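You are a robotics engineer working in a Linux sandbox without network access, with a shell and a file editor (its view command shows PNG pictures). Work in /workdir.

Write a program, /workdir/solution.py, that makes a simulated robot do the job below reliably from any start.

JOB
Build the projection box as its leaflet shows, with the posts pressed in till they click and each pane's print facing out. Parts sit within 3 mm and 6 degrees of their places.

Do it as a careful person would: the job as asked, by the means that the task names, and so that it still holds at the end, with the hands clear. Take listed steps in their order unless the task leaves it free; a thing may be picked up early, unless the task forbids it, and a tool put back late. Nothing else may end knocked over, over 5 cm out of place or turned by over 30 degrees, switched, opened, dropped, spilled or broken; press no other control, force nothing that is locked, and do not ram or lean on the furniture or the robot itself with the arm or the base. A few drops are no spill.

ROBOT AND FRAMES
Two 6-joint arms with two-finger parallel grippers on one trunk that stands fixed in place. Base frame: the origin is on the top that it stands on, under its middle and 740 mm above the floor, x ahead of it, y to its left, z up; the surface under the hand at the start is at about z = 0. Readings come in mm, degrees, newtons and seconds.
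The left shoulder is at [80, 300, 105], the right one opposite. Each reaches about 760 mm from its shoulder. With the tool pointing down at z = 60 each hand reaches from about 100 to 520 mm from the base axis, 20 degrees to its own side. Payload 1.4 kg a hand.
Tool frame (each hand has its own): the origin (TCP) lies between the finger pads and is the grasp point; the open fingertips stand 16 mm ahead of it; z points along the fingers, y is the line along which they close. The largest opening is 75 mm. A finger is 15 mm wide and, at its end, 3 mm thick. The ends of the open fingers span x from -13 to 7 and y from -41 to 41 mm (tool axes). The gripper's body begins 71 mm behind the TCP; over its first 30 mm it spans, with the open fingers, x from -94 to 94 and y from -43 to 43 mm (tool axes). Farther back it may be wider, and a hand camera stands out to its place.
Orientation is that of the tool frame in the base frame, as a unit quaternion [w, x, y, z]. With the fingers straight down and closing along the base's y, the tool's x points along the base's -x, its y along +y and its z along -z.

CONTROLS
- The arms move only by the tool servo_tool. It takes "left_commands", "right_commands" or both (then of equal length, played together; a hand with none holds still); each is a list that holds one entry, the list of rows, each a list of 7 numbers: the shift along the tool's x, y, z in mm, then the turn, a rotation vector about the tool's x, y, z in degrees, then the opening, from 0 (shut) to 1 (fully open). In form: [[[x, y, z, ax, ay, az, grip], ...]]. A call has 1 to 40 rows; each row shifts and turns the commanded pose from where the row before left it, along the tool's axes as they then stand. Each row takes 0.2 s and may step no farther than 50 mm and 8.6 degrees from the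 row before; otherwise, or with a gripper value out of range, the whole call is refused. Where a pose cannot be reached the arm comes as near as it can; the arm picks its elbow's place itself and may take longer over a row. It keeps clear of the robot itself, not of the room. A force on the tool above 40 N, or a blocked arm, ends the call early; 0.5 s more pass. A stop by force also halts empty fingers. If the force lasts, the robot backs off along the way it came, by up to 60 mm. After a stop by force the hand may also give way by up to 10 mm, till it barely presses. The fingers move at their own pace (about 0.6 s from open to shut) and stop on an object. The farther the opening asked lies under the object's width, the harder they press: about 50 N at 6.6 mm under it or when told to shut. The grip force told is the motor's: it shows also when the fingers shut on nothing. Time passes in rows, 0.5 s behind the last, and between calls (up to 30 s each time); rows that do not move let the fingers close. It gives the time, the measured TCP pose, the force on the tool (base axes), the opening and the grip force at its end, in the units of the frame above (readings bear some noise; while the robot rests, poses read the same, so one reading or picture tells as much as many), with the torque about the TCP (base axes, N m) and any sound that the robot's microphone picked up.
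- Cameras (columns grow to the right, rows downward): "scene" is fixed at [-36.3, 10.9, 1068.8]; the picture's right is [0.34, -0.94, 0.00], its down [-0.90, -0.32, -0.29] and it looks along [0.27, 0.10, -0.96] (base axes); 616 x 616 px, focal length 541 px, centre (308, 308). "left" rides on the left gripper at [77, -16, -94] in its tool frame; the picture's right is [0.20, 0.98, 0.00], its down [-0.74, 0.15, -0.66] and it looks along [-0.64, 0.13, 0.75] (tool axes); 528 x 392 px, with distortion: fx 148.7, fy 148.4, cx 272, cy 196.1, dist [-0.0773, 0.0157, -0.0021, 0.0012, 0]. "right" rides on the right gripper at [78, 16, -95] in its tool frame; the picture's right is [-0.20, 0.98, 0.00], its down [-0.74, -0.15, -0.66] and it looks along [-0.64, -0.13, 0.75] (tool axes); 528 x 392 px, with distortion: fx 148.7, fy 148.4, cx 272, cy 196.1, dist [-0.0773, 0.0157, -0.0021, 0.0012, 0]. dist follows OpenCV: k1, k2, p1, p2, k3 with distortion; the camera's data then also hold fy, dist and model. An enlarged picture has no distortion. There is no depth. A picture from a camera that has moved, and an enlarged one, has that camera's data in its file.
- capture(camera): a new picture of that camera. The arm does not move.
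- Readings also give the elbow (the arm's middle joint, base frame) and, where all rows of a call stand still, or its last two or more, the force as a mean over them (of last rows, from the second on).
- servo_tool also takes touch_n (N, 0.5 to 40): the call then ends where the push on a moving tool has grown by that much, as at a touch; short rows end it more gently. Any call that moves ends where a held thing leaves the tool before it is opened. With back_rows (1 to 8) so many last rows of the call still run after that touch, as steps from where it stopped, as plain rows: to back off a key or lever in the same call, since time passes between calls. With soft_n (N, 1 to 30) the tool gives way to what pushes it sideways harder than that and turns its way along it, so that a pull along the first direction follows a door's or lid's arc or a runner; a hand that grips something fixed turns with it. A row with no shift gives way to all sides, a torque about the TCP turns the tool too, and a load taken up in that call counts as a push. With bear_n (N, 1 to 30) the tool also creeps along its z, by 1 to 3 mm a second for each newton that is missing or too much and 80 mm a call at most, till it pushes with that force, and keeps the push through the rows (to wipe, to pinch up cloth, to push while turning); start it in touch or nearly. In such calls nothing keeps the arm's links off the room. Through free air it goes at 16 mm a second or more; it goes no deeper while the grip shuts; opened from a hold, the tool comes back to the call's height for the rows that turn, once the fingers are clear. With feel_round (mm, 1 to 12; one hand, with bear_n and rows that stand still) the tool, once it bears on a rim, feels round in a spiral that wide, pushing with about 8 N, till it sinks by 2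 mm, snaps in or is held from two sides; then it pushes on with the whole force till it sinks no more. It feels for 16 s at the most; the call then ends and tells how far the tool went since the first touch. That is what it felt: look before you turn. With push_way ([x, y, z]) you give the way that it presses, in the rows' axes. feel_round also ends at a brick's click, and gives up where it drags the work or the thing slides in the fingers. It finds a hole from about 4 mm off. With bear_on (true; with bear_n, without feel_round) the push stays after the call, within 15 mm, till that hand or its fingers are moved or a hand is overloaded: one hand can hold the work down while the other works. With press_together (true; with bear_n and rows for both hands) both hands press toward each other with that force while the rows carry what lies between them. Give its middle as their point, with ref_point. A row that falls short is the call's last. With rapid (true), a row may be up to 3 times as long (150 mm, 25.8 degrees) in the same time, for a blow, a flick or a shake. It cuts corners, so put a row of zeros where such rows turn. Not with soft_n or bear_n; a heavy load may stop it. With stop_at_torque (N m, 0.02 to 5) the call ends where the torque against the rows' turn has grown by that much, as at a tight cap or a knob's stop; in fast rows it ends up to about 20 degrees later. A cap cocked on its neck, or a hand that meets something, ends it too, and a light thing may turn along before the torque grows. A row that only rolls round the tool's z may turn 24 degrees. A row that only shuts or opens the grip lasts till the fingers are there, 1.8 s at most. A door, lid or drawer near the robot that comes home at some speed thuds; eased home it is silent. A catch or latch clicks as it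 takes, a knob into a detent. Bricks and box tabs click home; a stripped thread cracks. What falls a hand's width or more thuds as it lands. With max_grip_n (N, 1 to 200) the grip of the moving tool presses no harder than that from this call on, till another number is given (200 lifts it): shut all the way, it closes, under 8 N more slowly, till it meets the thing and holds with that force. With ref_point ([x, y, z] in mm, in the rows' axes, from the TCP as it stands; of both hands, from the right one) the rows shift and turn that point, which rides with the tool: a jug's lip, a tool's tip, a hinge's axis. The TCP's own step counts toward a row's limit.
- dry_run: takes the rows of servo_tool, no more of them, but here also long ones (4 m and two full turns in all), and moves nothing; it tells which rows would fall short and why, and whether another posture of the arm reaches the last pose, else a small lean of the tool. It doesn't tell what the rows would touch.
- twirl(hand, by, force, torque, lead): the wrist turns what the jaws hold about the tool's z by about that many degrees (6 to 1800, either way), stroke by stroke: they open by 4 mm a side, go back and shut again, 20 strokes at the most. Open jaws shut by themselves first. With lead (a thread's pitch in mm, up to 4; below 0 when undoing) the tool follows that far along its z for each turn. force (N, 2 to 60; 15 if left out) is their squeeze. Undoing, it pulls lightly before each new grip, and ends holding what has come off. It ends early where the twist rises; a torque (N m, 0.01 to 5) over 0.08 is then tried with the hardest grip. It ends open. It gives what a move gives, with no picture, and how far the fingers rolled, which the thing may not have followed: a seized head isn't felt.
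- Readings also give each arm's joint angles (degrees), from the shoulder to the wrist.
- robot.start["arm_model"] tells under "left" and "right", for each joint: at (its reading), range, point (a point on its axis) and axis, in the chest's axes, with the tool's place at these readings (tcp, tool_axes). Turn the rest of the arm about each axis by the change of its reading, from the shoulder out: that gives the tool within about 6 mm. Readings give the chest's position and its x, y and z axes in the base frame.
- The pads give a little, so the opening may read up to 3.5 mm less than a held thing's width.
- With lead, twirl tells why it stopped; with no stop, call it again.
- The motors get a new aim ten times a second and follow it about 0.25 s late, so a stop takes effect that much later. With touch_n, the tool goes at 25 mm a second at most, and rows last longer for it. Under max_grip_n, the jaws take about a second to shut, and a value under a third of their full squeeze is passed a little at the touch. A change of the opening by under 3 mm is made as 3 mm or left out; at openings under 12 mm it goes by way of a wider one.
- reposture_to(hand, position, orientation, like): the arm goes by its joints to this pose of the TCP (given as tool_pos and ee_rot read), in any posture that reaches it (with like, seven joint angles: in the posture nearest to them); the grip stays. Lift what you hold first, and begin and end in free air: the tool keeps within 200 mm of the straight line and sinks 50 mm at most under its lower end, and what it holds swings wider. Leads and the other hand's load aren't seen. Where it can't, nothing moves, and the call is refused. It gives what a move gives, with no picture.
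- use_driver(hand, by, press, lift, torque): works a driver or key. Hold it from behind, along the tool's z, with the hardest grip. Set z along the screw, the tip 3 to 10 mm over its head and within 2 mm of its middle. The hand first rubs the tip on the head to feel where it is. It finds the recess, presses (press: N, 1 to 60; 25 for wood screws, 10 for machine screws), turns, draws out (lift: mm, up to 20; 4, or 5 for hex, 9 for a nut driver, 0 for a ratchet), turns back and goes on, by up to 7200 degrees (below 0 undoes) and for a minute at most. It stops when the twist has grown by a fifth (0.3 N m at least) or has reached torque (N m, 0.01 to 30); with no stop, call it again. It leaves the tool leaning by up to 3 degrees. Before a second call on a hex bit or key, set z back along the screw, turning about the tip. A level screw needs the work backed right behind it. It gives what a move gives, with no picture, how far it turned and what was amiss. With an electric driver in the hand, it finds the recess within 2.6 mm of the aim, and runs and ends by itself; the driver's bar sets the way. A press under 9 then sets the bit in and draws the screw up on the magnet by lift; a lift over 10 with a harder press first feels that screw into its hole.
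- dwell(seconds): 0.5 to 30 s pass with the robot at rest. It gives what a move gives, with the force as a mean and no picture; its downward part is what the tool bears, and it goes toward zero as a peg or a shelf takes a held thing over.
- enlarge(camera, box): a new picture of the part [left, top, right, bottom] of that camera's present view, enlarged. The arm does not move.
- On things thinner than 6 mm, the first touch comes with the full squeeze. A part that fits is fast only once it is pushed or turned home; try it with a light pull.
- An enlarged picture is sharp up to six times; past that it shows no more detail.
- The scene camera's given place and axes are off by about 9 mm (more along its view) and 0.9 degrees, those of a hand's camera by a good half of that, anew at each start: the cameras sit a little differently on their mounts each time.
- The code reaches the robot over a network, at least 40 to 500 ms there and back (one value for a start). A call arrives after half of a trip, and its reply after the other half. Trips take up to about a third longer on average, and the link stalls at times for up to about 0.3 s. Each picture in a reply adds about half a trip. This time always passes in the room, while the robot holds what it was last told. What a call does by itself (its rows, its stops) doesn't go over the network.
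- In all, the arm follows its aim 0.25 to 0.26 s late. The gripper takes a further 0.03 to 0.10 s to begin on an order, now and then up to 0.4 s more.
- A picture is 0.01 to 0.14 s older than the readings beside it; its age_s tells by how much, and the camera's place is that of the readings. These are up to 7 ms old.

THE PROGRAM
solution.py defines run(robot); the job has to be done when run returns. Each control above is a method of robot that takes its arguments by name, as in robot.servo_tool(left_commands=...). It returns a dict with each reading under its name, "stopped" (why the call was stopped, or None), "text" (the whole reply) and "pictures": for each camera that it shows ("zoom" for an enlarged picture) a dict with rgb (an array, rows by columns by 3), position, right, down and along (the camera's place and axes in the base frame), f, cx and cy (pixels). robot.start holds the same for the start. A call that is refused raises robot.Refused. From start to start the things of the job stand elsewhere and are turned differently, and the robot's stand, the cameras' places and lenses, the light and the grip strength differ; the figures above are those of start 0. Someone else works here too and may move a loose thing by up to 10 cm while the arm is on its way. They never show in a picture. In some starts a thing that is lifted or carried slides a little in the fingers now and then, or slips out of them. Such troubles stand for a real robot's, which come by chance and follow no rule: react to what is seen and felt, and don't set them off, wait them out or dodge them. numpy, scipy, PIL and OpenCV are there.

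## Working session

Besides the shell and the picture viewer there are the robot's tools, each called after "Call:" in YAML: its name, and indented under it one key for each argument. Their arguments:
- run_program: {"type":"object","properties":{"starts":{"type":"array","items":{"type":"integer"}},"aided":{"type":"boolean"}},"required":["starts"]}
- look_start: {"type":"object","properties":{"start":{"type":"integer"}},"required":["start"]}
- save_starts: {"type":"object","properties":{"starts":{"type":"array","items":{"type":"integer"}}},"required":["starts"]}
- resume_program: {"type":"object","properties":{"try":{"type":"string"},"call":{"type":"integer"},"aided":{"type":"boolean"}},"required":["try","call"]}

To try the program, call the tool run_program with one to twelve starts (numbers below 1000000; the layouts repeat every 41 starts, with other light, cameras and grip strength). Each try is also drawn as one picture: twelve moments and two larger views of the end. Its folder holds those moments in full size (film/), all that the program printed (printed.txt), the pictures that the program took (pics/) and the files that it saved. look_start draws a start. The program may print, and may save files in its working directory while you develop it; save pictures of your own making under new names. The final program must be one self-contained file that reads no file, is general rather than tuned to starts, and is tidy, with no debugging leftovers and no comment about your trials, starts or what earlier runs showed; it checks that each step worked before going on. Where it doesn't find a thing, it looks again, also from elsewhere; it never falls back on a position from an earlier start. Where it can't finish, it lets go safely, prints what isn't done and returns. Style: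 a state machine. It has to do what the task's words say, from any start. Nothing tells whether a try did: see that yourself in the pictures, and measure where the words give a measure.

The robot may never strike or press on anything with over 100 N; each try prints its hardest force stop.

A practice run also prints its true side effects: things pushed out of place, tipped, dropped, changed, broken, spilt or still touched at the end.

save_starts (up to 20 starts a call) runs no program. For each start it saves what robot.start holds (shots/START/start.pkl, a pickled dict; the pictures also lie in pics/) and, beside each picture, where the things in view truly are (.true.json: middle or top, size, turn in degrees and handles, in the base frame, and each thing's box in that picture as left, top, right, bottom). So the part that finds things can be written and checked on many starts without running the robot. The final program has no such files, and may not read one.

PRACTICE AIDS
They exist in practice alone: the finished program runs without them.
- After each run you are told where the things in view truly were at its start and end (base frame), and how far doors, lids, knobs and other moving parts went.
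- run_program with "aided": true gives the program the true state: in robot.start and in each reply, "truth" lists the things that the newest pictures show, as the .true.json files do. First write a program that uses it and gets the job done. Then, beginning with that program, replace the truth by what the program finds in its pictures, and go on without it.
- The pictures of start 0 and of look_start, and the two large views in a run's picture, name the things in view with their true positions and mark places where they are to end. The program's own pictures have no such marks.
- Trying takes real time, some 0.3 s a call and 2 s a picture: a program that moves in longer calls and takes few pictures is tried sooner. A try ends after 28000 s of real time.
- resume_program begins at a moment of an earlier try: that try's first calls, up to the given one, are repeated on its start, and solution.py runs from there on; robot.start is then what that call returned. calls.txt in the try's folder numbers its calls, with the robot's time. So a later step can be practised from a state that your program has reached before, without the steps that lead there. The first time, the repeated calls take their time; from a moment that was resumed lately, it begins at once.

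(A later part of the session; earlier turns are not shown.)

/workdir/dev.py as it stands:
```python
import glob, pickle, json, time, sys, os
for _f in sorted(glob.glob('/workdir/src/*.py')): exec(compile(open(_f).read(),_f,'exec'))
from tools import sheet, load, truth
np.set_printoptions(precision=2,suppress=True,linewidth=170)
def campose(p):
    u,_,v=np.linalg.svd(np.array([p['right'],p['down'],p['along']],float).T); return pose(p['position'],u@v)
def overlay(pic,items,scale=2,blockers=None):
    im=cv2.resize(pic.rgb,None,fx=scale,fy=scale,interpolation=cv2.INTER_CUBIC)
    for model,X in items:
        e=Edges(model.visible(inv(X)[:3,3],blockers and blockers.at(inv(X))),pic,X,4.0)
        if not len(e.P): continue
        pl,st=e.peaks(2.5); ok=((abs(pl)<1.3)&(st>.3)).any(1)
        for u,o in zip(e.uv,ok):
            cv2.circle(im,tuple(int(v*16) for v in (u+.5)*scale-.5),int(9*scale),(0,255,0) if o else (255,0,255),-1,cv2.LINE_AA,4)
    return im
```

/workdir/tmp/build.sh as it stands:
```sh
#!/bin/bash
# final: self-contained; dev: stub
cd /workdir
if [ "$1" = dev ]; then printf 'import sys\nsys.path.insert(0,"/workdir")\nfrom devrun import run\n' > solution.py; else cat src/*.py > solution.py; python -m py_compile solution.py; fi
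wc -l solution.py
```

Call:
run_program:
  starts: [1034,1075,344,345,347,1038]

```text
start 1034: the program ran to its end; ended at 1822 s after 839 calls; force stops 0; side effects: none; picture: runs/059_start1034/film.png
truly, at the start (base frame, mm): projection base middle [253.0, -210.0, 15.0], turned -159.0 degrees; orange step block middle [159.0, -9.0, 35.0], turned 115.0 degrees; orange round boss middle [137.0, 165.0, 20.0], turned -93.0 degrees; blue pane middle [238.0, -531.0, 57.0], turned -86.0 degrees; green pane middle [323.0, -525.0, 57.0], turned -86.0 degrees; yellow pane middle [375.0, 145.0, 27.0], turned 78.0 degrees; grooved post middle [144.0, -457.0, 70.0], turned -86.0 degrees; grooved post middle [148.0, -517.0, 70.0], turned -86.0 degrees; grooved post middle [152.0, -577.0, 70.0], turned -86.0 degrees; grooved post middle [157.0, -637.0, 70.0], turned -86.0 degrees; projection box leaflet middle [576.0, -190.0, 133.0], turned -90.0 degrees; parts board middle [306.0, 125.0, 13.0], turned -90.0 degrees; parts board middle [265.0, -539.0, 14.0], turned -86.0 degrees; red drape middle [517.0, 610.0, 21.0], its own corners [[533.0, 645.0, 1.0], [431.0, 710.0, 1.0], [521.0, 528.0, 2.0], [614.0, 539.0, 1.0]], 24% lying open
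truly, at the end (base frame, mm): projection base middle [253.0, -210.0, 15.0], turned -159.0 degrees; orange step block middle [253.0, -210.0, 45.0], turned -159.0 degrees; orange round boss middle [267.0, -204.0, 42.0], turned -102.0 degrees; blue pane middle [229.0, -149.0, 67.0], turned -159.0 degrees; green pane middle [192.0, -233.0, 67.0], turned -69.0 degrees; yellow pane middle [253.0, -210.0, 129.0], turned -159.0 degrees; grooved post middle [290.0, -126.0, 68.0], turned 21.0 degrees; grooved post middle [216.0, -294.0, 68.0], turned 21.0 degrees; grooved post middle [337.0, -247.0, 68.0], turned 21.0 degrees; grooved post middle [169.0, -172.0, 68.0], turned 21.0 degrees; projection box leaflet middle [576.0, -190.0, 133.0], turned -90.0 degrees; parts board middle [265.0, -539.0, 14.0], turned -86.0 degrees; parts board middle [306.0, 125.0, 13.0], turned -90.0 degrees
677 Setback in the state 'back_off': the green pane has moved in the fingers
835 The projection box is built.

start 1075: the program ran to its end; ended at 295 s after 147 calls; force stops 0; side effects: none; picture: runs/059_start1075/film.png
truly, at the start (base frame, mm): projection base middle [253.0, -210.0, 15.0], turned -159.0 degrees; orange step block middle [159.0, -9.0, 35.0], turned 115.0 degrees; orange round boss middle [137.0, 165.0, 20.0], turned -93.0 degrees; blue pane middle [238.0, -531.0, 57.0], turned -86.0 degrees; green pane middle [323.0, -525.0, 57.0], turned -86.0 degrees; yellow pane middle [375.0, 145.0, 27.0], turned 78.0 degrees; grooved post middle [144.0, -457.0, 70.0], turned -86.0 degrees; grooved post middle [148.0, -517.0, 70.0], turned -86.0 degrees; grooved post middle [152.0, -577.0, 70.0], turned -86.0 degrees; grooved post middle [157.0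, -637.0, 70.0], turned -86.0 degrees; projection box leaflet middle [576.0, -190.0, 133.0], turned -90.0 degrees; parts board middle [306.0, 125.0, 13.0], turned -90.0 degrees; parts board middle [265.0, -539.0, 14.0], turned -86.0 degrees; red drape middle [517.0, 610.0, 21.0], its own corners [[533.0, 645.0, 1.0], [431.0, 710.0, 1.0], [521.0, 528.0, 2.0], [614.0, 539.0, 1.0]], 24% lying open
truly, at the end (base frame, mm): projection base middle [253.0, -210.0, 15.0], turned -159.0 degrees; orange step block middle [159.0, -9.0, 35.0], turned 115.0 degrees; orange round boss middle [137.0, 165.0, 20.0], turned -93.0 degrees; blue pane middle [238.0, -531.0, 57.0], turned -86.0 degrees; green pane middle [323.0, -525.0, 57.0], turned -86.0 degrees; yellow pane middle [375.0, 145.0, 27.0], turned 78.0 degrees; grooved post middle [144.0, -457.0, 70.0], turned -86.0 degrees; grooved post middle [148.0, -517.0, 70.0], turned -86.0 degrees; grooved post middle [152.0, -577.0, 70.0], turned -86.0 degrees; grooved post middle [157.0, -637.0, 70.0], turned -86.0 degrees; parts board middle [306.0, 125.0, 13.0], turned -90.0 degrees; projection box leaflet middle [576.0, -190.0, 133.0], turned -90.0 degrees; red drape middle [517.0, 610.0, 21.0], its own corners [[533.0, 645.0, 1.0], [431.0, 710.0, 1.0], [521.0, 528.0, 2.0], [614.0, 539.0, 1.0]], 24% lying open
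73 Setback in the state 'calibrate': the base is not where it was
80 Setback in the state 'calibrate': the base is not where it was
88 Setback in the state 'calibrate': the base is not where it was
96 Setback in the state 'calibrate': the base is not where it was
104 Setback in the state 'calibrate': the base is not where it was
111 Setback in the state 'calibrate': the base is not where it was
118 Setback in the state 'calibrate': the base is not where it was
125 Setback in the state 'calibrate': the base is not where it was
132 Setback in the state 'calibrate': the base is not where it was
140 Setback in the state 'calibrate': the base is not where it was
147 Setback in the state 'calibrate': the base is not where it was

start 344: the program ran to its end; ended at 1631 s after 677 calls; force stops 1, the hardest at 43 N; side effects: none; picture: runs/059_start344/film.png
truly, at the start (base frame, mm): projection base middle [242.0, 126.0, 15.0], turned 172.0 degrees; orange step block middle [178.0, 521.0, 33.0], turned 20.0 degrees; orange round boss middle [475.0, 350.0, 28.0], turned -119.0 degrees; blue pane middle [305.0, -162.0, 57.0], turned -89.0 degrees; green pane middle [390.0, -160.0, 57.0], turned -89.0 degrees; yellow pane middle [396.0, 496.0, 27.0], turned -170.0 degrees; grooved post middle [215.0, -84.0, 70.0], turned -89.0 degrees; grooved post middle [216.0, -144.0, 70.0], turned -89.0 degrees; grooved post middle [218.0, -204.0, 70.0], turned -89.0 degrees; grooved post middle [219.0, -264.0, 70.0], turned -89.0 degrees; parts board middle [332.0, -171.0, 14.0], turned -89.0 degrees; parts board middle [356.0, 475.0, 13.0], turned -90.0 degrees; projection box leaflet middle [626.0, 160.0, 133.0], turned -90.0 degrees
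truly, at the end (base frame, mm): projection base middle [242.0, 126.0, 15.0], turned 172.0 degrees; orange step block middle [242.0, 126.0, 45.0], turned 173.0 degrees; orange round boss middle [258.0, 124.0, 42.0], turned -123.0 degrees; blue pane middle [251.0, 190.0, 67.0], turned 172.0 degrees; green pane middle [177.0, 135.0, 67.0], turned -98.0 degrees; yellow pane middle [242.0, 126.0, 129.0], turned 171.0 degrees; grooved post middle [296.0, 52.0, 68.0], turned -9.0 degrees; grooved post middle [187.0, 200.0, 68.0], turned -8.0 degrees; grooved post middle [315.0, 181.0, 68.0], turned -98.0 degrees; grooved post middle [168.0, 71.0, 68.0], turned -8.0 degrees; parts board middle [332.0, -171.0, 14.0], turned -89.0 degrees; parts board middle [356.0, 475.0, 13.0], turned -90.0 degrees
419 Setback in the state 'insert': stopped in row 25 (left hand): the force on the tool passed its limit at 43 N (the readings are from after the stop); the commanded pose is now the measured one
673 The projection box is built.

start 345: the program ran to its end; ended at 2616 s after 1258 calls; force stops 1, the hardest at 42 N; side effects: none; picture: runs/059_start345/film.png
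truly, at the start (base frame, mm): projection base middle [264.0, -170.0, 15.0], turned -152.0 degrees; orange step block middle [159.0, 55.0, 35.0], turned 10.0 degrees; orange round boss middle [155.0, 190.0, 28.0], turned -175.0 degrees; blue pane middle [248.0, -526.0, 57.0], turned -90.0 degrees; green pane middle [333.0, -526.0, 57.0], turned -90.0 degrees; yellow pane middle [355.0, 183.0, 27.0], turned -149.0 degrees; grooved post middle [159.0, -446.0, 70.0], turned -90.0 degrees; grooved post middle [159.0, -506.0, 70.0], turned -90.0 degrees; grooved post middle [159.0, -566.0, 70.0], turned -90.0 degrees; grooved post middle [159.0, -626.0, 70.0], turned -90.0 degrees; projection box leaflet middle [571.0, -207.0, 133.0], turned -93.0 degrees; parts board middle [297.0, 165.0, 13.0], turned -88.0 degrees; parts board middle [274.0, -536.0, 14.0], turned -90.0 degrees; red drape middle [517.0, 610.0, 21.0], its own corners [[533.0, 645.0, 1.0], [431.0, 710.0, 1.0], [521.0, 528.0, 2.0], [614.0, 539.0, 1.0]], 24% lying open
truly, at the end (base frame, mm): projection base middle [263.0, -167.0, 15.0], turned -153.0 degrees; orange step block middle [263.0, -167.0, 45.0], turned -153.0 degrees; orange round boss middle [276.0, -159.0, 42.0], turned 174.0 degrees; blue pane middle [233.0, -109.0, 67.0], turned -153.0 degrees; green pane middle [205.0, -196.0, 67.0], turned -63.0 degrees; yellow pane middle [262.0, -167.0, 129.0], turned -153.0 degrees; grooved post middle [176.0, -138.0, 68.0], turned 26.0 degrees; grooved post middle [234.0, -254.0, 68.0], turned -63.0 degrees; grooved post middle [350.0, -195.0, 68.0], turned 27.0 degrees; grooved post middle [292.0, -79.0, 68.0], turned 27.0 degrees; projection box leaflet middle [571.0, -207.0, 133.0], turned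 -93.0 degrees; parts board middle [274.0, -536.0, 14.0], turned -90.0 degrees; parts board middle [297.0, 165.0, 13.0], turned -88.0 degrees; red drape middle [517.0, 610.0, 21.0], its own corners [[533.0, 645.0, 1.0], [431.0, 710.0, 1.0], [521.0, 528.0, 2.0], [614.0, 539.0, 1.0]], 24% lying open
407 Setback in the state 'pick': the boss is not where it was
444 Setback in the state 'pick': the fingers did not get the boss
458 Setback in the state 'pick': the fingers did not get the boss
467 Setback in the state 'locate': the boss is not where it was
1146 Setback in the state 'insert': stopped in row 25 (right hand): the force on the tool passed its limit at 42 N (the readings are from after the stop); the commanded pose is now the measured one
1254 The projection box is built.

start 347: the program ran to its end; ended at 1587 s after 735 calls; force stops 0; side effects: none; picture: runs/059_start347/film.png
truly, at the start (base frame, mm): projection base middle [267.0, 146.0, 15.0], turned 174.0 degrees; orange step block middle [186.0, 411.0, 35.0], turned -62.0 degrees; orange round boss middle [493.0, 445.0, 28.0], turned -178.0 degrees; blue pane middle [313.0, -138.0, 57.0], turned -90.0 degrees; green pane middle [398.0, -138.0, 57.0], turned -90.0 degrees; yellow pane middle [358.0, 390.0, 22.0], turned -94.0 degrees; grooved post middle [224.0, -59.0, 70.0], turned -90.0 degrees; grooved post middle [224.0, -119.0, 70.0], turned -90.0 degrees; grooved post middle [224.0, -179.0, 70.0], turned -90.0 degrees; grooved post middle [225.0, -239.0, 70.0], turned -90.0 degrees; parts board middle [339.0, -148.0, 14.0], turned -90.0 degrees; parts board middle [343.0, 487.0, 13.0], turned -86.0 degrees; projection box leaflet middle [631.0, 177.0, 133.0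], turned -90.0 degrees
truly, at the end (base frame, mm): projection base middle [267.0, 145.0, 15.0], turned 174.0 degrees; orange step block middle [266.0, 146.0, 45.0], turned 174.0 degrees; orange round boss middle [282.0, 144.0, 42.0], turned 147.0 degrees; blue pane middle [274.0, 210.0, 67.0], turned 174.0 degrees; green pane middle [202.0, 152.0, 67.0], turned -96.0 degrees; yellow pane middle [267.0, 146.0, 129.0], turned 174.0 degrees; grooved post middle [209.0, 217.0, 68.0], turned -96.0 degrees; grooved post middle [324.0, 74.0, 68.0], turned -6.0 degrees; grooved post middle [195.0, 88.0, 68.0], turned -7.0 degrees; grooved post middle [338.0, 203.0, 68.0], turned -6.0 degrees; parts board middle [343.0, 487.0, 13.0], turned -86.0 degrees; parts board middle [339.0, -148.0, 14.0], turned -90.0 degrees
566 Setback in the state 'release': the blue pane does not sit in its place
731 The projection box is built.

start 1038: the program ran to its end; ended at 1348 s after 635 calls; force stops 0; side effects: none; picture: runs/059_start1038/film.png
truly, at the start (base frame, mm): projection base middle [264.0, 157.0, 15.0], turned 178.0 degrees; orange step block middle [222.0, 330.0, 35.0], turned 99.0 degrees; orange round boss middle [299.0, 611.0, 20.0], turned 143.0 degrees; blue pane middle [297.0, -116.0, 57.0], turned -94.0 degrees; green pane middle [382.0, -122.0, 57.0], turned -94.0 degrees; yellow pane middle [370.0, 428.0, 27.0], turned -92.0 degrees; grooved post middle [214.0, -31.0, 70.0], turned -94.0 degrees; grooved post middle [210.0, -91.0, 70.0], turned -94.0 degrees; grooved post middle [206.0, -150.0, 70.0], turned -94.0 degrees; grooved post middle [202.0, -210.0, 70.0], turned -94.0 degrees; parts board middle [325.0, 439.0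, 13.0], turned -92.0 degrees; parts board middle [323.0, -128.0, 14.0], turned -94.0 degrees; projection box leaflet middle [619.0, 232.0, 133.0], turned -88.0 degrees
truly, at the end (base frame, mm): projection base middle [264.0, 157.0, 15.0], turned 178.0 degrees; orange step block middle [264.0, 157.0, 45.0], turned 178.0 degrees; orange round boss middle [280.0, 157.0, 42.0], turned -8.0 degrees; blue pane middle [266.0, 222.0, 67.0], turned 178.0 degrees; green pane middle [199.0, 159.0, 67.0], turned -92.0 degrees; yellow pane middle [265.0, 157.0, 129.0], turned 178.0 degrees; grooved post middle [327.0, 89.0, 68.0], turned -2.0 degrees; grooved post middle [197.0, 94.0, 68.0], turned -91.0 degrees; grooved post middle [202.0, 224.0, 68.0], turned -92.0 degrees; grooved post middle [332.0, 219.0, 68.0], turned -93.0 degrees; parts board middle [325.0, 439.0, 13.0], turned -92.0 degrees; parts board middle [323.0, -128.0, 14.0], turned -94.0 degrees
429 Setback in the state 'pass_on': a pose is out of reach
631 The projection box is built.
```

```bash
cd /workdir && tmp/build.sh final && cmp solution.py tmp/solution_059.py; for d in $(ls -d runs/*_start* | tail -6); do echo "== $d  no helper: $(grep -c 'call_helper .* None' $d/log.txt) of $(grep -c 'call_helper' $d/log.txt)"; awk '/FORCED MISS/{n++} n>=1' $d/log.txt | grep "FORCED\| shifted\| lower\|PRINT\|STATE release\| peck" | cut -c1-110; done
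```

```text
2580 solution.py
== runs/059_start1034  no helper: 0 of 10
500 1036.0 FORCED MISS [0.  3.6]
504 1047.8   shifted 0.3 [-0.  -0.  -0.  -0.3 -0.1  0.1]
553 1148.7   peck True gaps [ 0.2  0.7 94.1] rot [ 1.7 -2.6  0.6] F [-0. -1. -1.] w 6.3
554 1154.3   lower  gaps [0.2 0.3 0.7] rot [ 0.1  0.  -0.1] F [1. 2. 3.] w 6.3
556 1157.0 STATE release (real 1541 s)
630 1319.4 FORCED MISS [3.6 0. ]
635 1335.7   shifted 0.2 [-0.2 -0.2 -0.1  0.1  0.2 -0.2]
667 1415.0   peck False gaps [-1.8 -0.2 99.6] rot [-1.3  0.6 -1.2] F [0. 1. 2.] w 6.3
669 1422.4   lower  gaps [ 3.6 28.9 82.4] rot [10.8 -1.  -0.4] F [-1.  6. 15.] w 6.3
677 1432.1   shifted 20.8 [-2.2 -0.2 -1.6  0.2 20.8  0.3]
677 1432.1 PRINT Setback in the state 'back_off': the green pane has moved in the fingers
718 1511.9   shifted 0.6 [ 0.4  0.3  0.   0.1  0.6 -0.6]
743 1585.4   peck False gaps [ 0.2 -0.7 98.8] rot [0.  0.5 0.1] F [-1.  2.  0.] w 6.3
745 1592.4   lower  gaps [ 1.2 -0.5  1.6] rot [ 0.3 -0.1  0. ] F [ 0. -0.  3.] w 6.3
747 1595.2 STATE release (real 2212 s)
801 1721.0   shifted 0.4 [ 0.   0.2 -0.2 -0.1  0.  -0.4]
826 1786.8   peck True gaps [-0.7  0.1  6.6] rot [-0.3 -4.2  0. ] F [-3.  0.  1.] w 11.2
827 1788.2   lower  gaps [-0.  -0.   0.8] rot [0.1 0.  0.3] F [1. 1. 1.] w 11.2
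829 1790.8 STATE release (real 2466 s)
835 1794.8 PRINT The projection box is built.
== runs/059_start1038  no helper: 0 of 9
448  914.2 FORCED MISS [0.  3.6]
451  923.9   shifted 0.2 [ 0.   0.1 -0.2 -0.1  0.1  0.1]
507 1053.3   peck True gaps [ 0.2  0.7 96.7] rot [-0.8 -1.7  1. ] F [-1.  1.  2.] w 6.2
508 1058.9   lower  gaps [-0.6  0.4  0.7] rot [0.  0.4 0.1] F [ 2. -2.  2.] w 6.2
510 1061.5 STATE release (real 1529 s)
534 1108.8 FORCED MISS [3.6 0. ]
537 1115.9   shifted 0.2 [ 0.1  0.  -0.2  0.2 -0.1 -0.2]
565 1183.7   peck False gaps [ -2.3  -0.  101.9] rot [ 1.8  1.2 -1.6] F [ 0. -1.  3.] w 6.2
567 1191.3   lower  gaps [ 1.6 -1.   2.5] rot [ 0.2  0.3 -0.1] F [-1.  2.  8.] w 6.2
569 1194.0 STATE release (real 1749 s)
592 1247.0   shifted 0.1 [ 0.  -0.1 -0.1  0.1 -0.   0.1]
622 1314.8   peck True gaps [0.5 0.3 6.7] rot [-2.6 -2.9  0. ] F [-1.  2.  0.] w 11.5
623 1316.1   lower  gaps [0.6 0.2 1. ] rot [-0.  -0.3 -0.1] F [ 1. -4.  3.] w 11.5
625 1318.7 STATE release (real 1937 s)
631 1322.6 PRINT The projection box is built.
== runs/059_start1075  no helper: 0 of 0
== runs/059_start344  no helper: 0 of 10
380  864.1 FORCED MISS [0.  3.6]
383  872.7   shifted 0.1 [-0.1 -0.   0.1  0.   0.   0. ]
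416  957.5   peck False gaps [-0.6  1.6 97.7] rot [-1.8 -2.7  1.6] F [-3.  0.  5.] w 6.1
419  966.0 PRINT Setback in the state 'insert': stopped in row 25 (left hand): the force on the tool passed it
419  966.0 TROUBLE drive:130 < follow:156 < glide:180 < lower:197 < new:48 < insert:185 < step:30 Trouble
462 1058.0   shifted 0.5 [-0.2  0.2  0.5  0.1  0.4 -0.2]
505 1166.3   peck True gaps [ 0.2  0.4 94.5] rot [-3.6 -2.3  0.3] F [-0.  0.  0.] w 6.1
506 1172.1   lower  gaps [-0.5  1.   1.6] rot [-0.   0.6 -0. ] F [ 2. -2.  1.] w 6.1
508 1175.3 STATE release (real 1533 s)
532 1233.8 FORCED MISS [3.6 0. ]
536 1245.7   shifted 0.6 [-0.2 -0.1  0.6 -0.2  0.3 -0.1]
562 1317.3   peck False gaps [-2.7 -0.3 99.4] rot [ 0.8  0.4 -1.6] F [ 0. -2.  2.] w 6.1
564 1325.1   lower  gaps [ -0.  -11.9  83.1] rot [-9.6  0.5 -1. ] F [ -4. -16.  26.] w 6.1
571 1336.0   shifted 3.2 [ 0.1 -0.2  1.  -0.2 -3.2  0.1]
613 1446.3   peck True gaps [-0.2  0.2 96. ] rot [ 0.9 -0.2 -0.1] F [ 0. -0. -0.] w 6.1
614 1452.3   lower  gaps [ 0.7 -0.   0.4] rot [ 0.1  0.1 -0.2] F [1. 4. 4.] w 6.1
616 1455.5 STATE release (real 1988 s)
639 1516.9   shifted 0.1 [-0.   0.  -0.  -0.  -0.1  0. ]
664 1593.2   peck True gaps [0.2 0.4 6.7] rot [-2.8 -2.7  0.1] F [-2.  3.  2.] w 11.3
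665 1594.8   lower  gaps [ 0.3 -0.9 -0.1] rot [-0.2 -0.  -0. ] F [ 2. -2.  2.] w 11.3
667 1597.8 STATE release (real 2201 s)
673 1602.3 PRINT The projection box is built.
== runs/059_start345  no helper: 0 of 10
962 1885.1 FORCED MISS [3.6 0. ]
967 1899.6   shifted 0.2 [-0.1  0.1 -0.  -0.1  0.1 -0.2]
995 1972.1   peck False gaps [-1.2 -0.3 99.5] rot [-0.9  1.  -1.4] F [-1.  0.  3.] w 6.2
997 1979.6   lower  gaps [ 3.3 21.8 75.4] rot [ 9.7 -1.2  0.1] F [-3.  7. 16.] w 6.2
1004 1989.9   shifted 3.3 [-0.7  0.4 -0.9  0.4  3.3  0.3]
1033 2070.6   peck False gaps [-0.2 -0.  99.2] rot [-1.9  0.4  0. ] F [-1.  0.  0.] w 6.2
1035 2078.1   lower  gaps [0.1 0.5 0.7] rot [ 0.2 -0.1  0.2] F [ 1. -4.  3.] w 6.2
1037 2081.0 STATE release (real 2954 s)
1093 2207.3 FORCED MISS [0.  3.6]
1097 2218.6   shifted 0.6 [-0.2 -0.1  0.6 -0.2  0.  -0.2]
1143 2321.1   peck False gaps [ 0.1  1.1 98.9] rot [ 1.2 -1.6  1.8] F [-2. -2.  3.] w 6.2
1146 2329.2 PRINT Setback in the state 'insert': stopped in row 25 (right hand): the force on the tool passed 
1146 2329.2 TROUBLE drive:130 < follow:156 < glide:180 < lower:197 < new:48 < insert:185 < step:30 Trouble
1153 2340.0   shifted 1.2 [-0.2 -0.3  1.2 -0.2  0.9  0.3]
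1186 2414.0   peck True gaps [ 0.3 -0.8 92.7] rot [ 2.7 -3.3  0. ] F [-0. -1. -0.] w 6.2
1187 2419.7   lower  gaps [-0.4 -0.3  3.3] rot [ 0.2  0.6 -0. ] F [-1.  2.  4.] w 6.2
1189 2422.5 STATE release (real 3448 s)
1219 2499.4   shifted 0.1 [ 0.1 -0.1  0.  -0.1 -0.  -0.1]
1245 2577.9   peck True gaps [-0.  -0.1  5.5] rot [ 0. -4. -0.] F [-0. -1. -1.] w 11.3
1246 2579.4   lower  gaps [ 0.5 -0.5  1. ] rot [0.1 0.4 0. ] F [1. 2. 4.] w 11.3
1248 2582.1 STATE release (real 3671 s)
1254 2586.2 PRINT The projection box is built.
== runs/059_start347  no helper: 0 of 10
497  991.5 FORCED MISS [3.6 0. ]
500 1001.0   shifted 0.2 [-0.2 -0.1  0.2  0.2  0.   0.1]
551 1123.0   peck False gaps [ -5.1   3.3 100.6] rot [-0.7 -0.6 -1.5] F [-4.  1.  4.] w 6.1
553 1130.7   lower  gaps [-8.3 13.8  3. ] rot [ 2.4  1.6 -1.5] F [ 2. -4.  2.] w 6.1
556 1135.2 STATE release (real 1603 s)
566 1139.6 PRINT Setback in the state 'release': the blue pane does not sit in its place
588 1215.1   shifted 0.1 [-0.  -0.   0.   0.1 -0.  -0. ]
623 1290.5   peck True gaps [ 0.  -0.5 94.2] rot [-2.1 -3.9  0.3] F [-1.  0. -0.] w 6.1
624 1296.2   lower  gaps [-0.4  0.1  1.5] rot [ 0.   0.2 -0.5] F [ 1. -3.  2.] w 6.1
626 1298.8 STATE release (real 1845 s)
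647 1346.0 FORCED MISS [0.  3.6]
650 1353.3   shifted 0.8 [ 0.2  0.  -0.8  0.3 -0.3 -0.1]
673 1413.6   peck False gaps [-1.5  0.2 99.1] rot [1.4 0.8 1.4] F [-1. -2.  1.] w 6.1
675 1421.1   lower  gaps [0.4 0.5 1.8] rot [-0.1  0.2  0.2] F [1. 5. 4.] w 6.1
677 1424.0 STATE release (real 2053 s)
700 1482.2   shifted 0.1 [ 0.1 -0.1 -0.  -0.   0.   0. ]
722 1551.5   peck True gaps [-0.3 -0.   6. ] rot [-2.  -3.2  0.2] F [-2.  1. -0.] w 11.3
723 1552.9   lower  gaps [ 0.1 -0.5  0.8] rot [-0.2 -0.2 -0.1] F [ 2. -3.  2.] w 11.3
725 1555.6 STATE release (real 2257 s)
731 1559.7 PRINT The projection box is built.
```

```bash
cd /workdir; wc -l solution.py; head -75 runs/059_start1075/log.txt | cut -c1-150; cat src/h_find.py | sed -n '/^def tie_scene/,$p'; sed -n '/^class Calibration/,$p' src/c_kinematics.py
```

```text
2580 solution.py
  0    0.0 STATE start (real 0 s)
  2    0.0   fit001 spot s leaflet share 1.00 n 169 moved [ 3.1  1.6 -5.2  0.5 -0.5 -0.2] d 1253 2.5s
  2    0.0   fit002 spot s leaflet share 1.00 n 168 moved [-0.1  0.1  0.1  0.1  0.   0.1] d 1252 0.6s
  2    0.0  spot scene leaflet 0.62 ??
  3    0.0   fit003 spot s base share 0.14 n 252 moved [ -0.7   6.5  -5.1   0.6  -0.3 -11.4] d 1276 2.9s
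  4    0.0   fit004 spot s base share 0.10 n 305 moved [  0.   14.5  -7.9  -0.6   0.6 -10.2] d 1266 3.7s
  4    0.0  spot scene base None
  4    0.0  spot scene block None
  4    0.0  spot scene boss None
  5    0.0   fit005 spot s top share 0.94 n 370 moved [-1.2  0.4  3.1 -0.4 -0.3 -2.5] d 1183 1.9s
  5    0.0   fit006 spot s top share 0.94 n 370 moved [-0.   0.   0.1  0.   0.  -0. ] d 1183 1.1s
  6    0.0   fit007 spot s top share 0.21 n 448 moved [ -6.6  -3.    6.4   1.4   0.6 -12.6] d 1147 4.3s
  7    0.0   fit008 spot s top share 0.35 n 558 moved [-11.5  -4.3  -1.6  -0.9   0.7 -22.6] d 1195 3.0s
  7    0.0  spot scene top 0.72 ??
  8    0.0   fit009 spot s blue pane share 0.71 n 285 moved [ -1.2   6.  -14.    1.6   0.4   4.1] d 1264 1.2s
  8    0.0   fit010 spot s blue pane share 0.72 n 287 moved [ 0.5  0.3 -1.  -0.   0.  -0. ] d 1265 0.3s
  9    0.0   fit011 spot s blue pane share 0.58 n 278 moved [15.   1.8 -4.6  1.9  1.2 -7.7] d 1247 0.8s
  9    0.0   fit012 spot s blue pane share 0.71 n 287 moved [17.5  2.1 -7.6 -0.2 -0.8 -0.1] d 1262 1.3s
 10    0.0   fit013 spot s blue pane share 0.43 n 296 moved [ 7.9 12.1  9.8 -2.2  2.6  4.9] d 1303 1.4s
 11    0.0   fit014 spot s blue pane share 0.22 n 329 moved [   3.2   -5.7   -1.4    7.3   -4.7 -178.9] d 1251 2.5s
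 11    0.0  spot scene blue pane 0.72 ??
 12    0.0   fit015 spot s green pane share 0.76 n 215 moved [-21.8   2.6  -4.2   2.   -0.    4.2] d 1277 1.5s
 12    0.0   fit016 spot s green pane share 0.80 n 198 moved [ 0.3  0.2 -0.5  0.  -0.  -0. ] d 1278 1.0s
 13    0.0   fit017 spot s green pane share 0.79 n 194 moved [11.8  2.5 -2.1  2.3 -0.4  4.2] d 1275 0.8s
 13    0.0   fit018 spot s green pane share 0.80 n 196 moved [ 0.5  0.3 -1.5 -0.2  0.3  0.1] d 1276 0.3s
 14    0.0   fit019 spot s green pane share 0.35 n 241 moved [ 5.2  5.4 -4.4 -1.6  3.9  0. ] d 1277 1.1s
 14    0.0  spot scene green pane 0.60 ??
 15    0.0   fit020 spot s post share 0.85 n 352 moved [ 0.6 -5.4 -8.9  0.9  0.1  4.3] d 1245 2.0s
 15    0.0   fit021 spot s post share 0.85 n 381 moved [ 0.5 -1.3 -1.  -0.4 -0.1 -0.1] d 1247 1.1s
 15    0.0  spot scene post 0.84 ??
 23   44.4   fit022 spot s leaflet share 1.00 n 254 moved [ 4.3  5.4 -7.3  1.1  0.1  0.4] d 1255 1.0s
 23   44.4   fit023 spot s leaflet share 1.00 n 254 moved [-0.3  0.2  0.4  0.1 -0.   0.1] d 1254 0.4s
 23   44.4  spot scene leaflet 0.96 ??
 23   44.4  spot scene base None
 23   44.4  spot scene block None
 23   44.4  spot scene boss None
 24   44.4   fit024 spot s top share 0.92 n 372 moved [-0.6 -0.9  0.3 -0.6 -0.7 -2.6] d 1186 1.4s
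 24   44.4   fit025 spot s top share 0.92 n 372 moved [-0.1  0.1  0.2  0.   0.   0. ] d 1186 1.2s
 25   44.4   fit026 spot s top share 0.20 n 447 moved [ -6.7  -3.    6.5   1.4   0.3 -12.6] d 1147 3.1s
 26   44.4   fit027 spot s top share 0.35 n 557 moved [-11.2  -6.5  -5.7  -1.4   0.5 -22.7] d 1200 1.6s
 26   44.4  spot scene top 0.71 ??
 26   44.4  spot scene blue pane None
 26   44.4  spot scene green pane None
 27   44.4   fit028 spot s post share 0.14 n 210 moved [ 4.2 -8.5 -5.2 -2.8 -1.9 -0.7] d 1116 0.8s
 28   44.4   fit029 spot s post share 0.07 n 629 moved [  1.2 -12.6   5.4 -16.    0.3  -2.3] d 1144 0.8s
 28   44.4  spot scene post None
 28   44.4 STATE search (real 97 s)
 29   44.4  spot scene base None
 30   44.4  spot left base None
 31   44.4  spot right base None
 34   68.2  spot left base None
 35   68.2  spot scene base None
 41   81.3   fit030 spot r base share 0.20 n 509 moved [  9.2   4.1   2.9   8.    2.5 -14.3] d 385 2.6s
 42   81.3   fit031 spot r base share 0.22 n 381 moved [ -6.8  80.8 -10.2  -1.4   5.7 -10.4] d 556 2.9s
 43   81.3   fit032 spot r base share 0.29 n 436 moved [-14.6  17.3   3.5   0.   -2.7   4. ] d 552 1.9s
 44   81.3   fit033 spot r base share 0.06 n 451 moved [  4.2 -10.7  18.1   4.8  -0.6  -2.2] d 436 1.8s
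 44   81.3  spot right base None
 45   81.3  spot scene base None
 50  102.9  spot left base None
 51  102.9  spot scene base None
 54  111.1  spot left base None
 55  111.1  spot scene base None
 58  117.8  spot left base None
 59  117.8  spot scene base None
 62  124.9  spot left base None
 63  124.9  spot scene base None
 66  131.2  spot left base None
 67  131.2  spot scene base None
 73  147.3   fit034 spot r base share 0.93 n 405 moved [-1.3 -2.9 -5.1 -2.  -2.7  2.8] d 437 1.7s
 73  147.3   fit035 spot r base share 0.93 n 405 moved [ 0. -0. -0. -0. -0. -0.] d 437 1.3s
 73  147.3  spot right base 0.93 ??
 73  147.3 STATE calibrate (real 183 s)
 73  147.3 PRINT Setback in the state 'calibrate': the base is not where it was
 73  147.3 TROUBLE calibrate:90 < step:30 Lost
 73  147.3 STATE recover (real 184 s)
def tie_scene(cell):
    """Brings what the fixed camera has found into the frame of the calibrated arms. Tells whether the base stood still meanwhile."""
    found = cell.trusts(cell.scene, cell.base) and spot(cell, cell.scene, cell.scene.shoot(), cell.base)
    if not found:
        return True
    B = cell.scene.camera @ found.X
    if norm(offset(cell.base.T, B)[[0, 1, 5]]) > 5:
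        return False
    shift = cell.calibration.base() @ inv(flat(B[0, 3], B[1, 3], 0, yaw_of(B)))
    cell.scene.mounted, cell.slack = shift @ cell.scene.mounted, cell.slack / 2
    for thing in cell.things:
        thing.T = None if thing.T is None else shift @ thing.T
    return True
class Calibration:
    """Learns from sightings of the base where the hands and their cameras truly are for given readings."""

    # Per arm: joint zeros, sag per N m, backlash, gear error, the foot's pose, the camera's mount, link lengths.
    MEAN = np.r_[np.zeros(6), 0, 0.08, 0.08, 0.35, 0.5, 0.3, -0.17, -0.06, -0.02, -0.03, -0.06, -0.07, np.zeros(22)]
    SIGMA = np.r_[2.5, 1.5, 1.5, 3.5, 2.5, 4.0, 0.01, 0.06, 0.12, 0.15, 0.4, 0.6, np.full(6, 0.05), np.full(6, 0.3),
                  2, 2, 2, 0.4, 0.8, 0.5, 4, 4, 8, 0.4, 0.4, 0.4, 1.5, 1.5, 1.0, 1.0]
    N = len(MEAN)

    def __init__(self, mounts):
        self.mounts = mounts
        self.forget()

    def forget(self):
        self.values = {side: self.MEAN.copy() for side in self.mounts}
        self.covs = {side: np.diag(self.SIGMA ** 2) for side in self.mounts}
        self.sightings = []
        self.places = []

    def tool(self, side, q, push=0.0, values=None):
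        """The true tool pose for readings q; push is the way in which each motor last drove."""
        v = self.values[side] if values is None else values
        q = np.asarray(q, float)
        true = q + v[..., :6] + v[..., 6:12] * gravity(side, q) + v[..., 12:18] * push \
            + v[..., 18:24] * (q - (0, 0, 90, 45, 90, 0)) / 60
        foot = pose(foot_of(side))
        return foot @ step(v[..., 24:30]) @ inv(foot) @ chain(side, true, v[..., 36:])[0]

    def mount(self, side, values=None):
        return self.mounts[side] @ step((self.values[side] if values is None else values)[..., 30:36])

    def readings(self, side, T, push=0.0, rounds=3):
        """The readings at which the tool is truly at T."""
        wanted = inverse(side, T)
        q = wanted - self.values[side][:6]
        for _ in range(rounds):
            good = np.isfinite(q).all(-1, keepdims=True)
            q = np.where(good, q + wanted - inverse(side, self.tool(side, np.where(good, q, 90.0), push)), np.nan)
        return q

    def _cameras(self, side, q, push):
        """The camera's poses, and their twists per parameter."""
        values = self.values[side] + np.r_[np.zeros((1, self.N)), np.diag(self.SIGMA) * 1e-3]
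        C = self.tool(side, q[:, None], push[:, None], values) @ self.mount(side, values)
        J = twist((inv(C[:, :1]) @ C[:, 1:]).reshape(-1, 4, 4)).reshape(len(q), self.N, 6)
        return C[:, 0], np.swapaxes(J, 1, 2) / (self.SIGMA * 1e-3)

    def doubt(self, side, q):
        """Covariance of the camera's pose, in its own frame."""
        J = self._cameras(side, q[None], np.zeros((1, 6)))[1][0]
        return J @ self.covs[side] @ J.T + carry(spread(0.8, 0.25), inv(self.mounts[side]))

    def new_place(self, B):
        """The base stands somewhere new from here on."""
        self.places.append(np.array([B[0, 3], B[1, 3], yaw_of(B)]))

    def base(self):
        x, y, yaw = self.places[-1]
        return flat(x, y, 0, yaw)

    def learn(self, side, q, push, found):
        """Adds a fit of the base and solves for both arms and all places of the base together."""
        self.sightings.append((side, q, push, found.X, found.cov, len(self.places) - 1))
        first = {s: k * self.N for k, s in enumerate(self.values)}
        size = 2 * self.N + 3 * len(self.places)
        for _ in range(4):
            H, g = np.eye(size) * 1e-6, np.zeros(size)
            for s, k in first.items():
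                own = slice(k, k + self.N)
                H[own, own] += np.diag(self.SIGMA ** -2.0)
                g[own] += (self.MEAN - self.values[s]) / self.SIGMA ** 2
                mine = [m for m in self.sightings if m[0] == s]
                cameras = zip(*self._cameras(s, *(np.array([m[i] for m in mine]) for i in (1, 2)))) if mine else ()
                for (_, _, _, X, cov, place), (C, JC) in zip(mine, cameras):
                    x, y, yaw = self.places[place]
                    B = flat(x, y, 0, yaw)
                    error = twist(inv(B) @ C @ X)
                    J = np.zeros((6, size))
                    J[:, own] = -adjoint(inv(X)) @ JC
                    column = 2 * self.N + 3 * place
                    J[:3, column:column + 2], J[5, column + 2] = B[:2, :3].T, 1
                    W = np.linalg.inv(cov + carry(spread(0.5, 0.12), inv(self.mounts[s] @ X)))
                    W /= 1 + error @ W @ error / 40 * (len(mine) > 3)
                    H += J.T @ W @ J
                    g += J.T @ W @ error
            cov = np.linalg.inv(H)
            change = cov @ g
            for s, k in first.items():
                self.values[s] = self.values[s] + change[k:k + self.N]
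                self.covs[s] = cov[k:k + self.N, k:k + self.N]
            self.places = list(np.array(self.places) + change[2 * self.N:].reshape(-1, 3))
            if abs(change).max() < 0.05:
                break
```

View /workdir/runs/059_start1075/film.png

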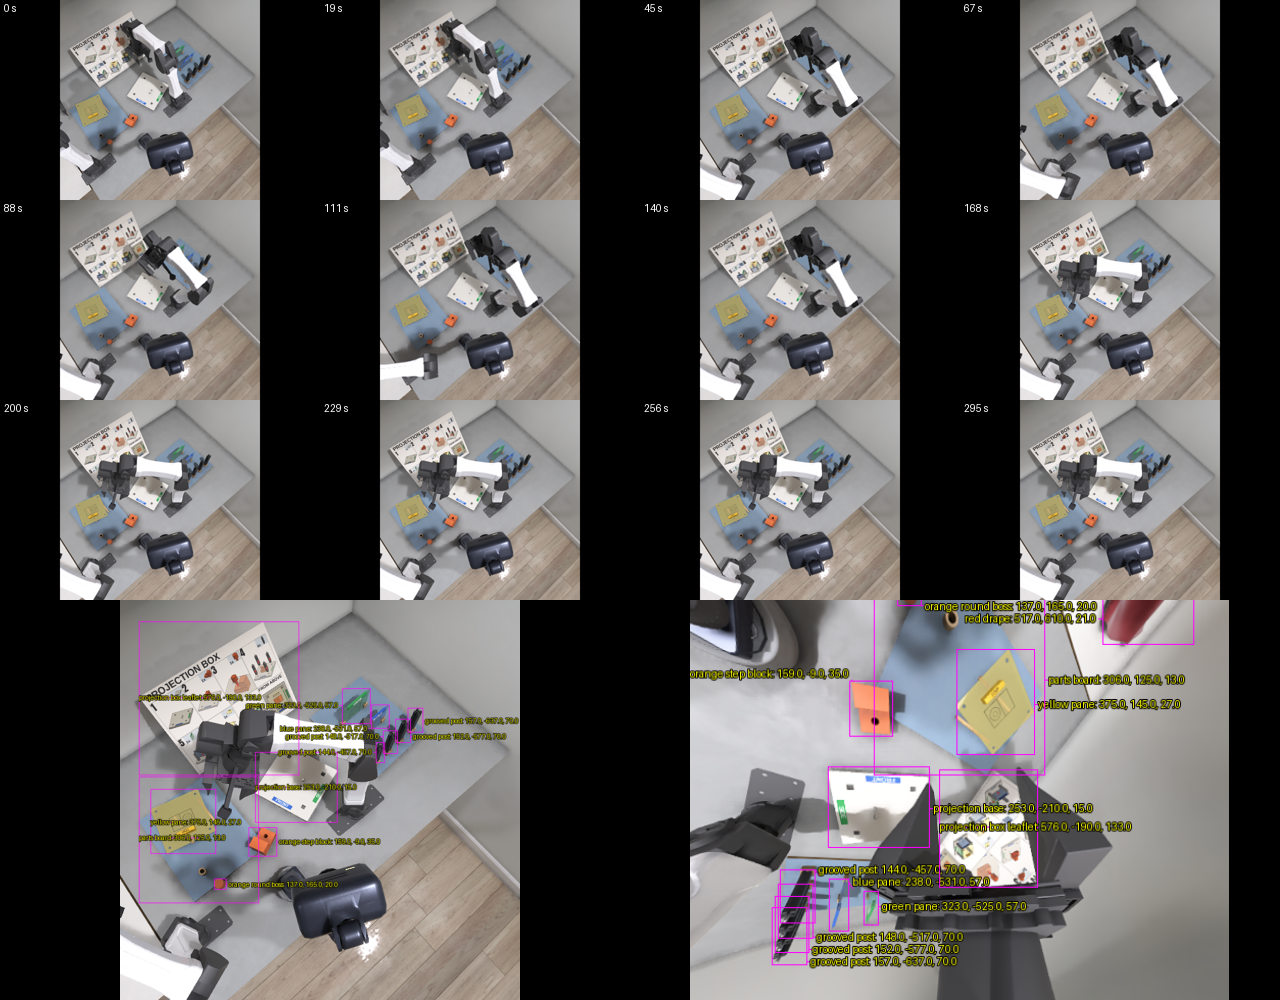

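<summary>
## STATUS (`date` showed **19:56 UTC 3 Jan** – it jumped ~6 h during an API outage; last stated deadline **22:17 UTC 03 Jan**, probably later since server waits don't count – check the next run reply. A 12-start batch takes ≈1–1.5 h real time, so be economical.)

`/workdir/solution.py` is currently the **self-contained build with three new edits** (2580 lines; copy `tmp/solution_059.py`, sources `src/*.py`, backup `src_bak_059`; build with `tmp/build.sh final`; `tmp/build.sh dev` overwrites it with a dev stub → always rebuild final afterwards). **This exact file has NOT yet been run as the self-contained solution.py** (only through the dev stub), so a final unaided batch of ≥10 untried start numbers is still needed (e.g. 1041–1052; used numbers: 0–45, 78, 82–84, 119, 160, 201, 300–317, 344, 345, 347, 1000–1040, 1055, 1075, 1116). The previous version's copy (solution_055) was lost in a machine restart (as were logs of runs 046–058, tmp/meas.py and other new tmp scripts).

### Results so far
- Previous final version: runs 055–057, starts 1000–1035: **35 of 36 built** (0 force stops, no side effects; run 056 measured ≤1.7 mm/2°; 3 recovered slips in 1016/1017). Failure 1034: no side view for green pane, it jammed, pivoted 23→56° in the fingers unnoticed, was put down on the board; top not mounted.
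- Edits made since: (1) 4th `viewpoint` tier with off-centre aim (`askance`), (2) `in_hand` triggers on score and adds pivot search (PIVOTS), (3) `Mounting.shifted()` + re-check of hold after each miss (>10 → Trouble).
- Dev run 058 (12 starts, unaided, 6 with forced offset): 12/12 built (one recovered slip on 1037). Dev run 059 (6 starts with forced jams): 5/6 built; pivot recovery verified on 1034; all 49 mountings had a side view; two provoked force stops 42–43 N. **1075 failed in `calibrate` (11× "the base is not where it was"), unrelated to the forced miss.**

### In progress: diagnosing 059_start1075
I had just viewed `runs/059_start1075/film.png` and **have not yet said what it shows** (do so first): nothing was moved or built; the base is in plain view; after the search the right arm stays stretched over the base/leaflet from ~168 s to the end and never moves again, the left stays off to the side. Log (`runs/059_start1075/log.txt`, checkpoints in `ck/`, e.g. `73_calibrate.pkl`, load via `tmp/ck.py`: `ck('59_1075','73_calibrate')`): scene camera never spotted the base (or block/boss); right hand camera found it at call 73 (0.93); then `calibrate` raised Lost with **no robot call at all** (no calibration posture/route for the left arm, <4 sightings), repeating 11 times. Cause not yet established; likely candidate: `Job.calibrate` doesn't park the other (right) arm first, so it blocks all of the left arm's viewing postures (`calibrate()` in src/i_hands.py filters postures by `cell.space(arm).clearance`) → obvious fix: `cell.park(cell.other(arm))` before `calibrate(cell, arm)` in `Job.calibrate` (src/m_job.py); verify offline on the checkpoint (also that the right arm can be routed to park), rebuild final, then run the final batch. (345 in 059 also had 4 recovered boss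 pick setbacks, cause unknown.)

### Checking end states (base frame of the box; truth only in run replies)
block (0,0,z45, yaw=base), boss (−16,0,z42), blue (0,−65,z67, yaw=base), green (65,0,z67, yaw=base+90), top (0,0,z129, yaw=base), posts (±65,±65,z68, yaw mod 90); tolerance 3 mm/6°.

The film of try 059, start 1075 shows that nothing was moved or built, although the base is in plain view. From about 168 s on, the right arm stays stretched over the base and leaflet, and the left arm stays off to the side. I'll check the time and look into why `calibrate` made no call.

```bash
cd /workdir && ls && ls src tmp | head -100 && cat tmp/cfg.json && cat tmp/build.sh && cat tmp/ck.py
```

```text
__pycache__
dev.py
devrun.py
dims.py
exp.py
old
pics
pm.py
runs
shots
solution.py
src
src_bak_035
src_bak_041
src_bak_043
src_bak_046
src_bak_050
src_bak_054
src_bak_057
src_bak_059
start0
tmp
tools.py
src:
a_geometry.py
b_vision.py
c_kinematics.py
d_arm.py
e_space.py
f_shapes.py
g_cell.py
h_find.py
h_plan.py
i_hands.py
j_mount.py
m_job.py

tmp:
G.pkl
G2.pkl
Tb.npy
a.png
a2.png
a9.png
an.py
b.png
build.sh
c.png
cal.pkl
cfg.json
ck.py
col.py
e1.py
e2.py
e3.py
e4.py
e5.py
e_space0.py
ed.py
fd.py
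findtest.py
fs.py
ft.py
ft2.py
grip.pkl
ins.pkl
lab.py
lf.py
lg.sh
log1.pkl
log2.pkl
mem.txt
nudge.pkl
p0.txt
p1.txt
p_drop.py
parts.pkl
pd.py
pd2.py
plantest.py
plot.py
pn.py
post.pkl
probe.pkl
pt2.py
reach.py
reach2.py
refit.py
res.sh
s0.png
s2.pkl
s2in.pkl
s2post.pkl
solution_059.py
stat.py
stub.py
t1.py
t2.py
t3.py
t4.py
t5.py
t6.py
v.png
v1.png
x1.py
x2.py
{"setbacks": 11, "patch": "\ndef init(s,cell,arm,seat,turn,old=Mounting.__init__,done=set()):\n    old(s,cell,arm,seat,turn); s.forced=False\n    if 'pane' in s.thing.name and s.thing.name not in done:\n        done.add(s.thing.name); a=np.zeros((2,3)); a[(int(HERE.split('start')[1])+len(done))%2,1]=3.6\n        s.aside=a@seat.T[:3,:3].T; s.forced=True; log('FORCED MISS',a[:,1])\ndef coax(s,old=Mounting.coax):\n    r=old(s) or s.forced; s.forced=False; return r\nMounting.__init__=init; Mounting.coax=coax\nwrap_after(Mounting,'shifted',lambda m,r,*a:(round(float(r),1),twist(m.arm.hold@inv(m.planned)).round(1)))\nwrap_after(Mounting,'call_helper',lambda m,r,*a:(m.thing.name,m.helper and m.helper.name,'blind',m.blind))\n"}#!/bin/bash
# final: self-contained; dev: stub
cd /workdir
if [ "$1" = dev ]; then printf 'import sys\nsys.path.insert(0,"/workdir")\nfrom devrun import run\n' > solution.py; else cat src/*.py > solution.py; python -m py_compile solution.py; fi
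wc -l solution.py
import sys; sys.path[:0]=['/workdir','/workdir/tmp']
from dev import *
class Upk(pickle.Unpickler):
    def persistent_load(s,i): return None
def ck(run,name):
    return Upk(open('/workdir/runs/%03d_start%s/ck/%s.pkl'%(int(run.split('_')[0]),run.split('_')[1],name),'rb')).load()[0]
```

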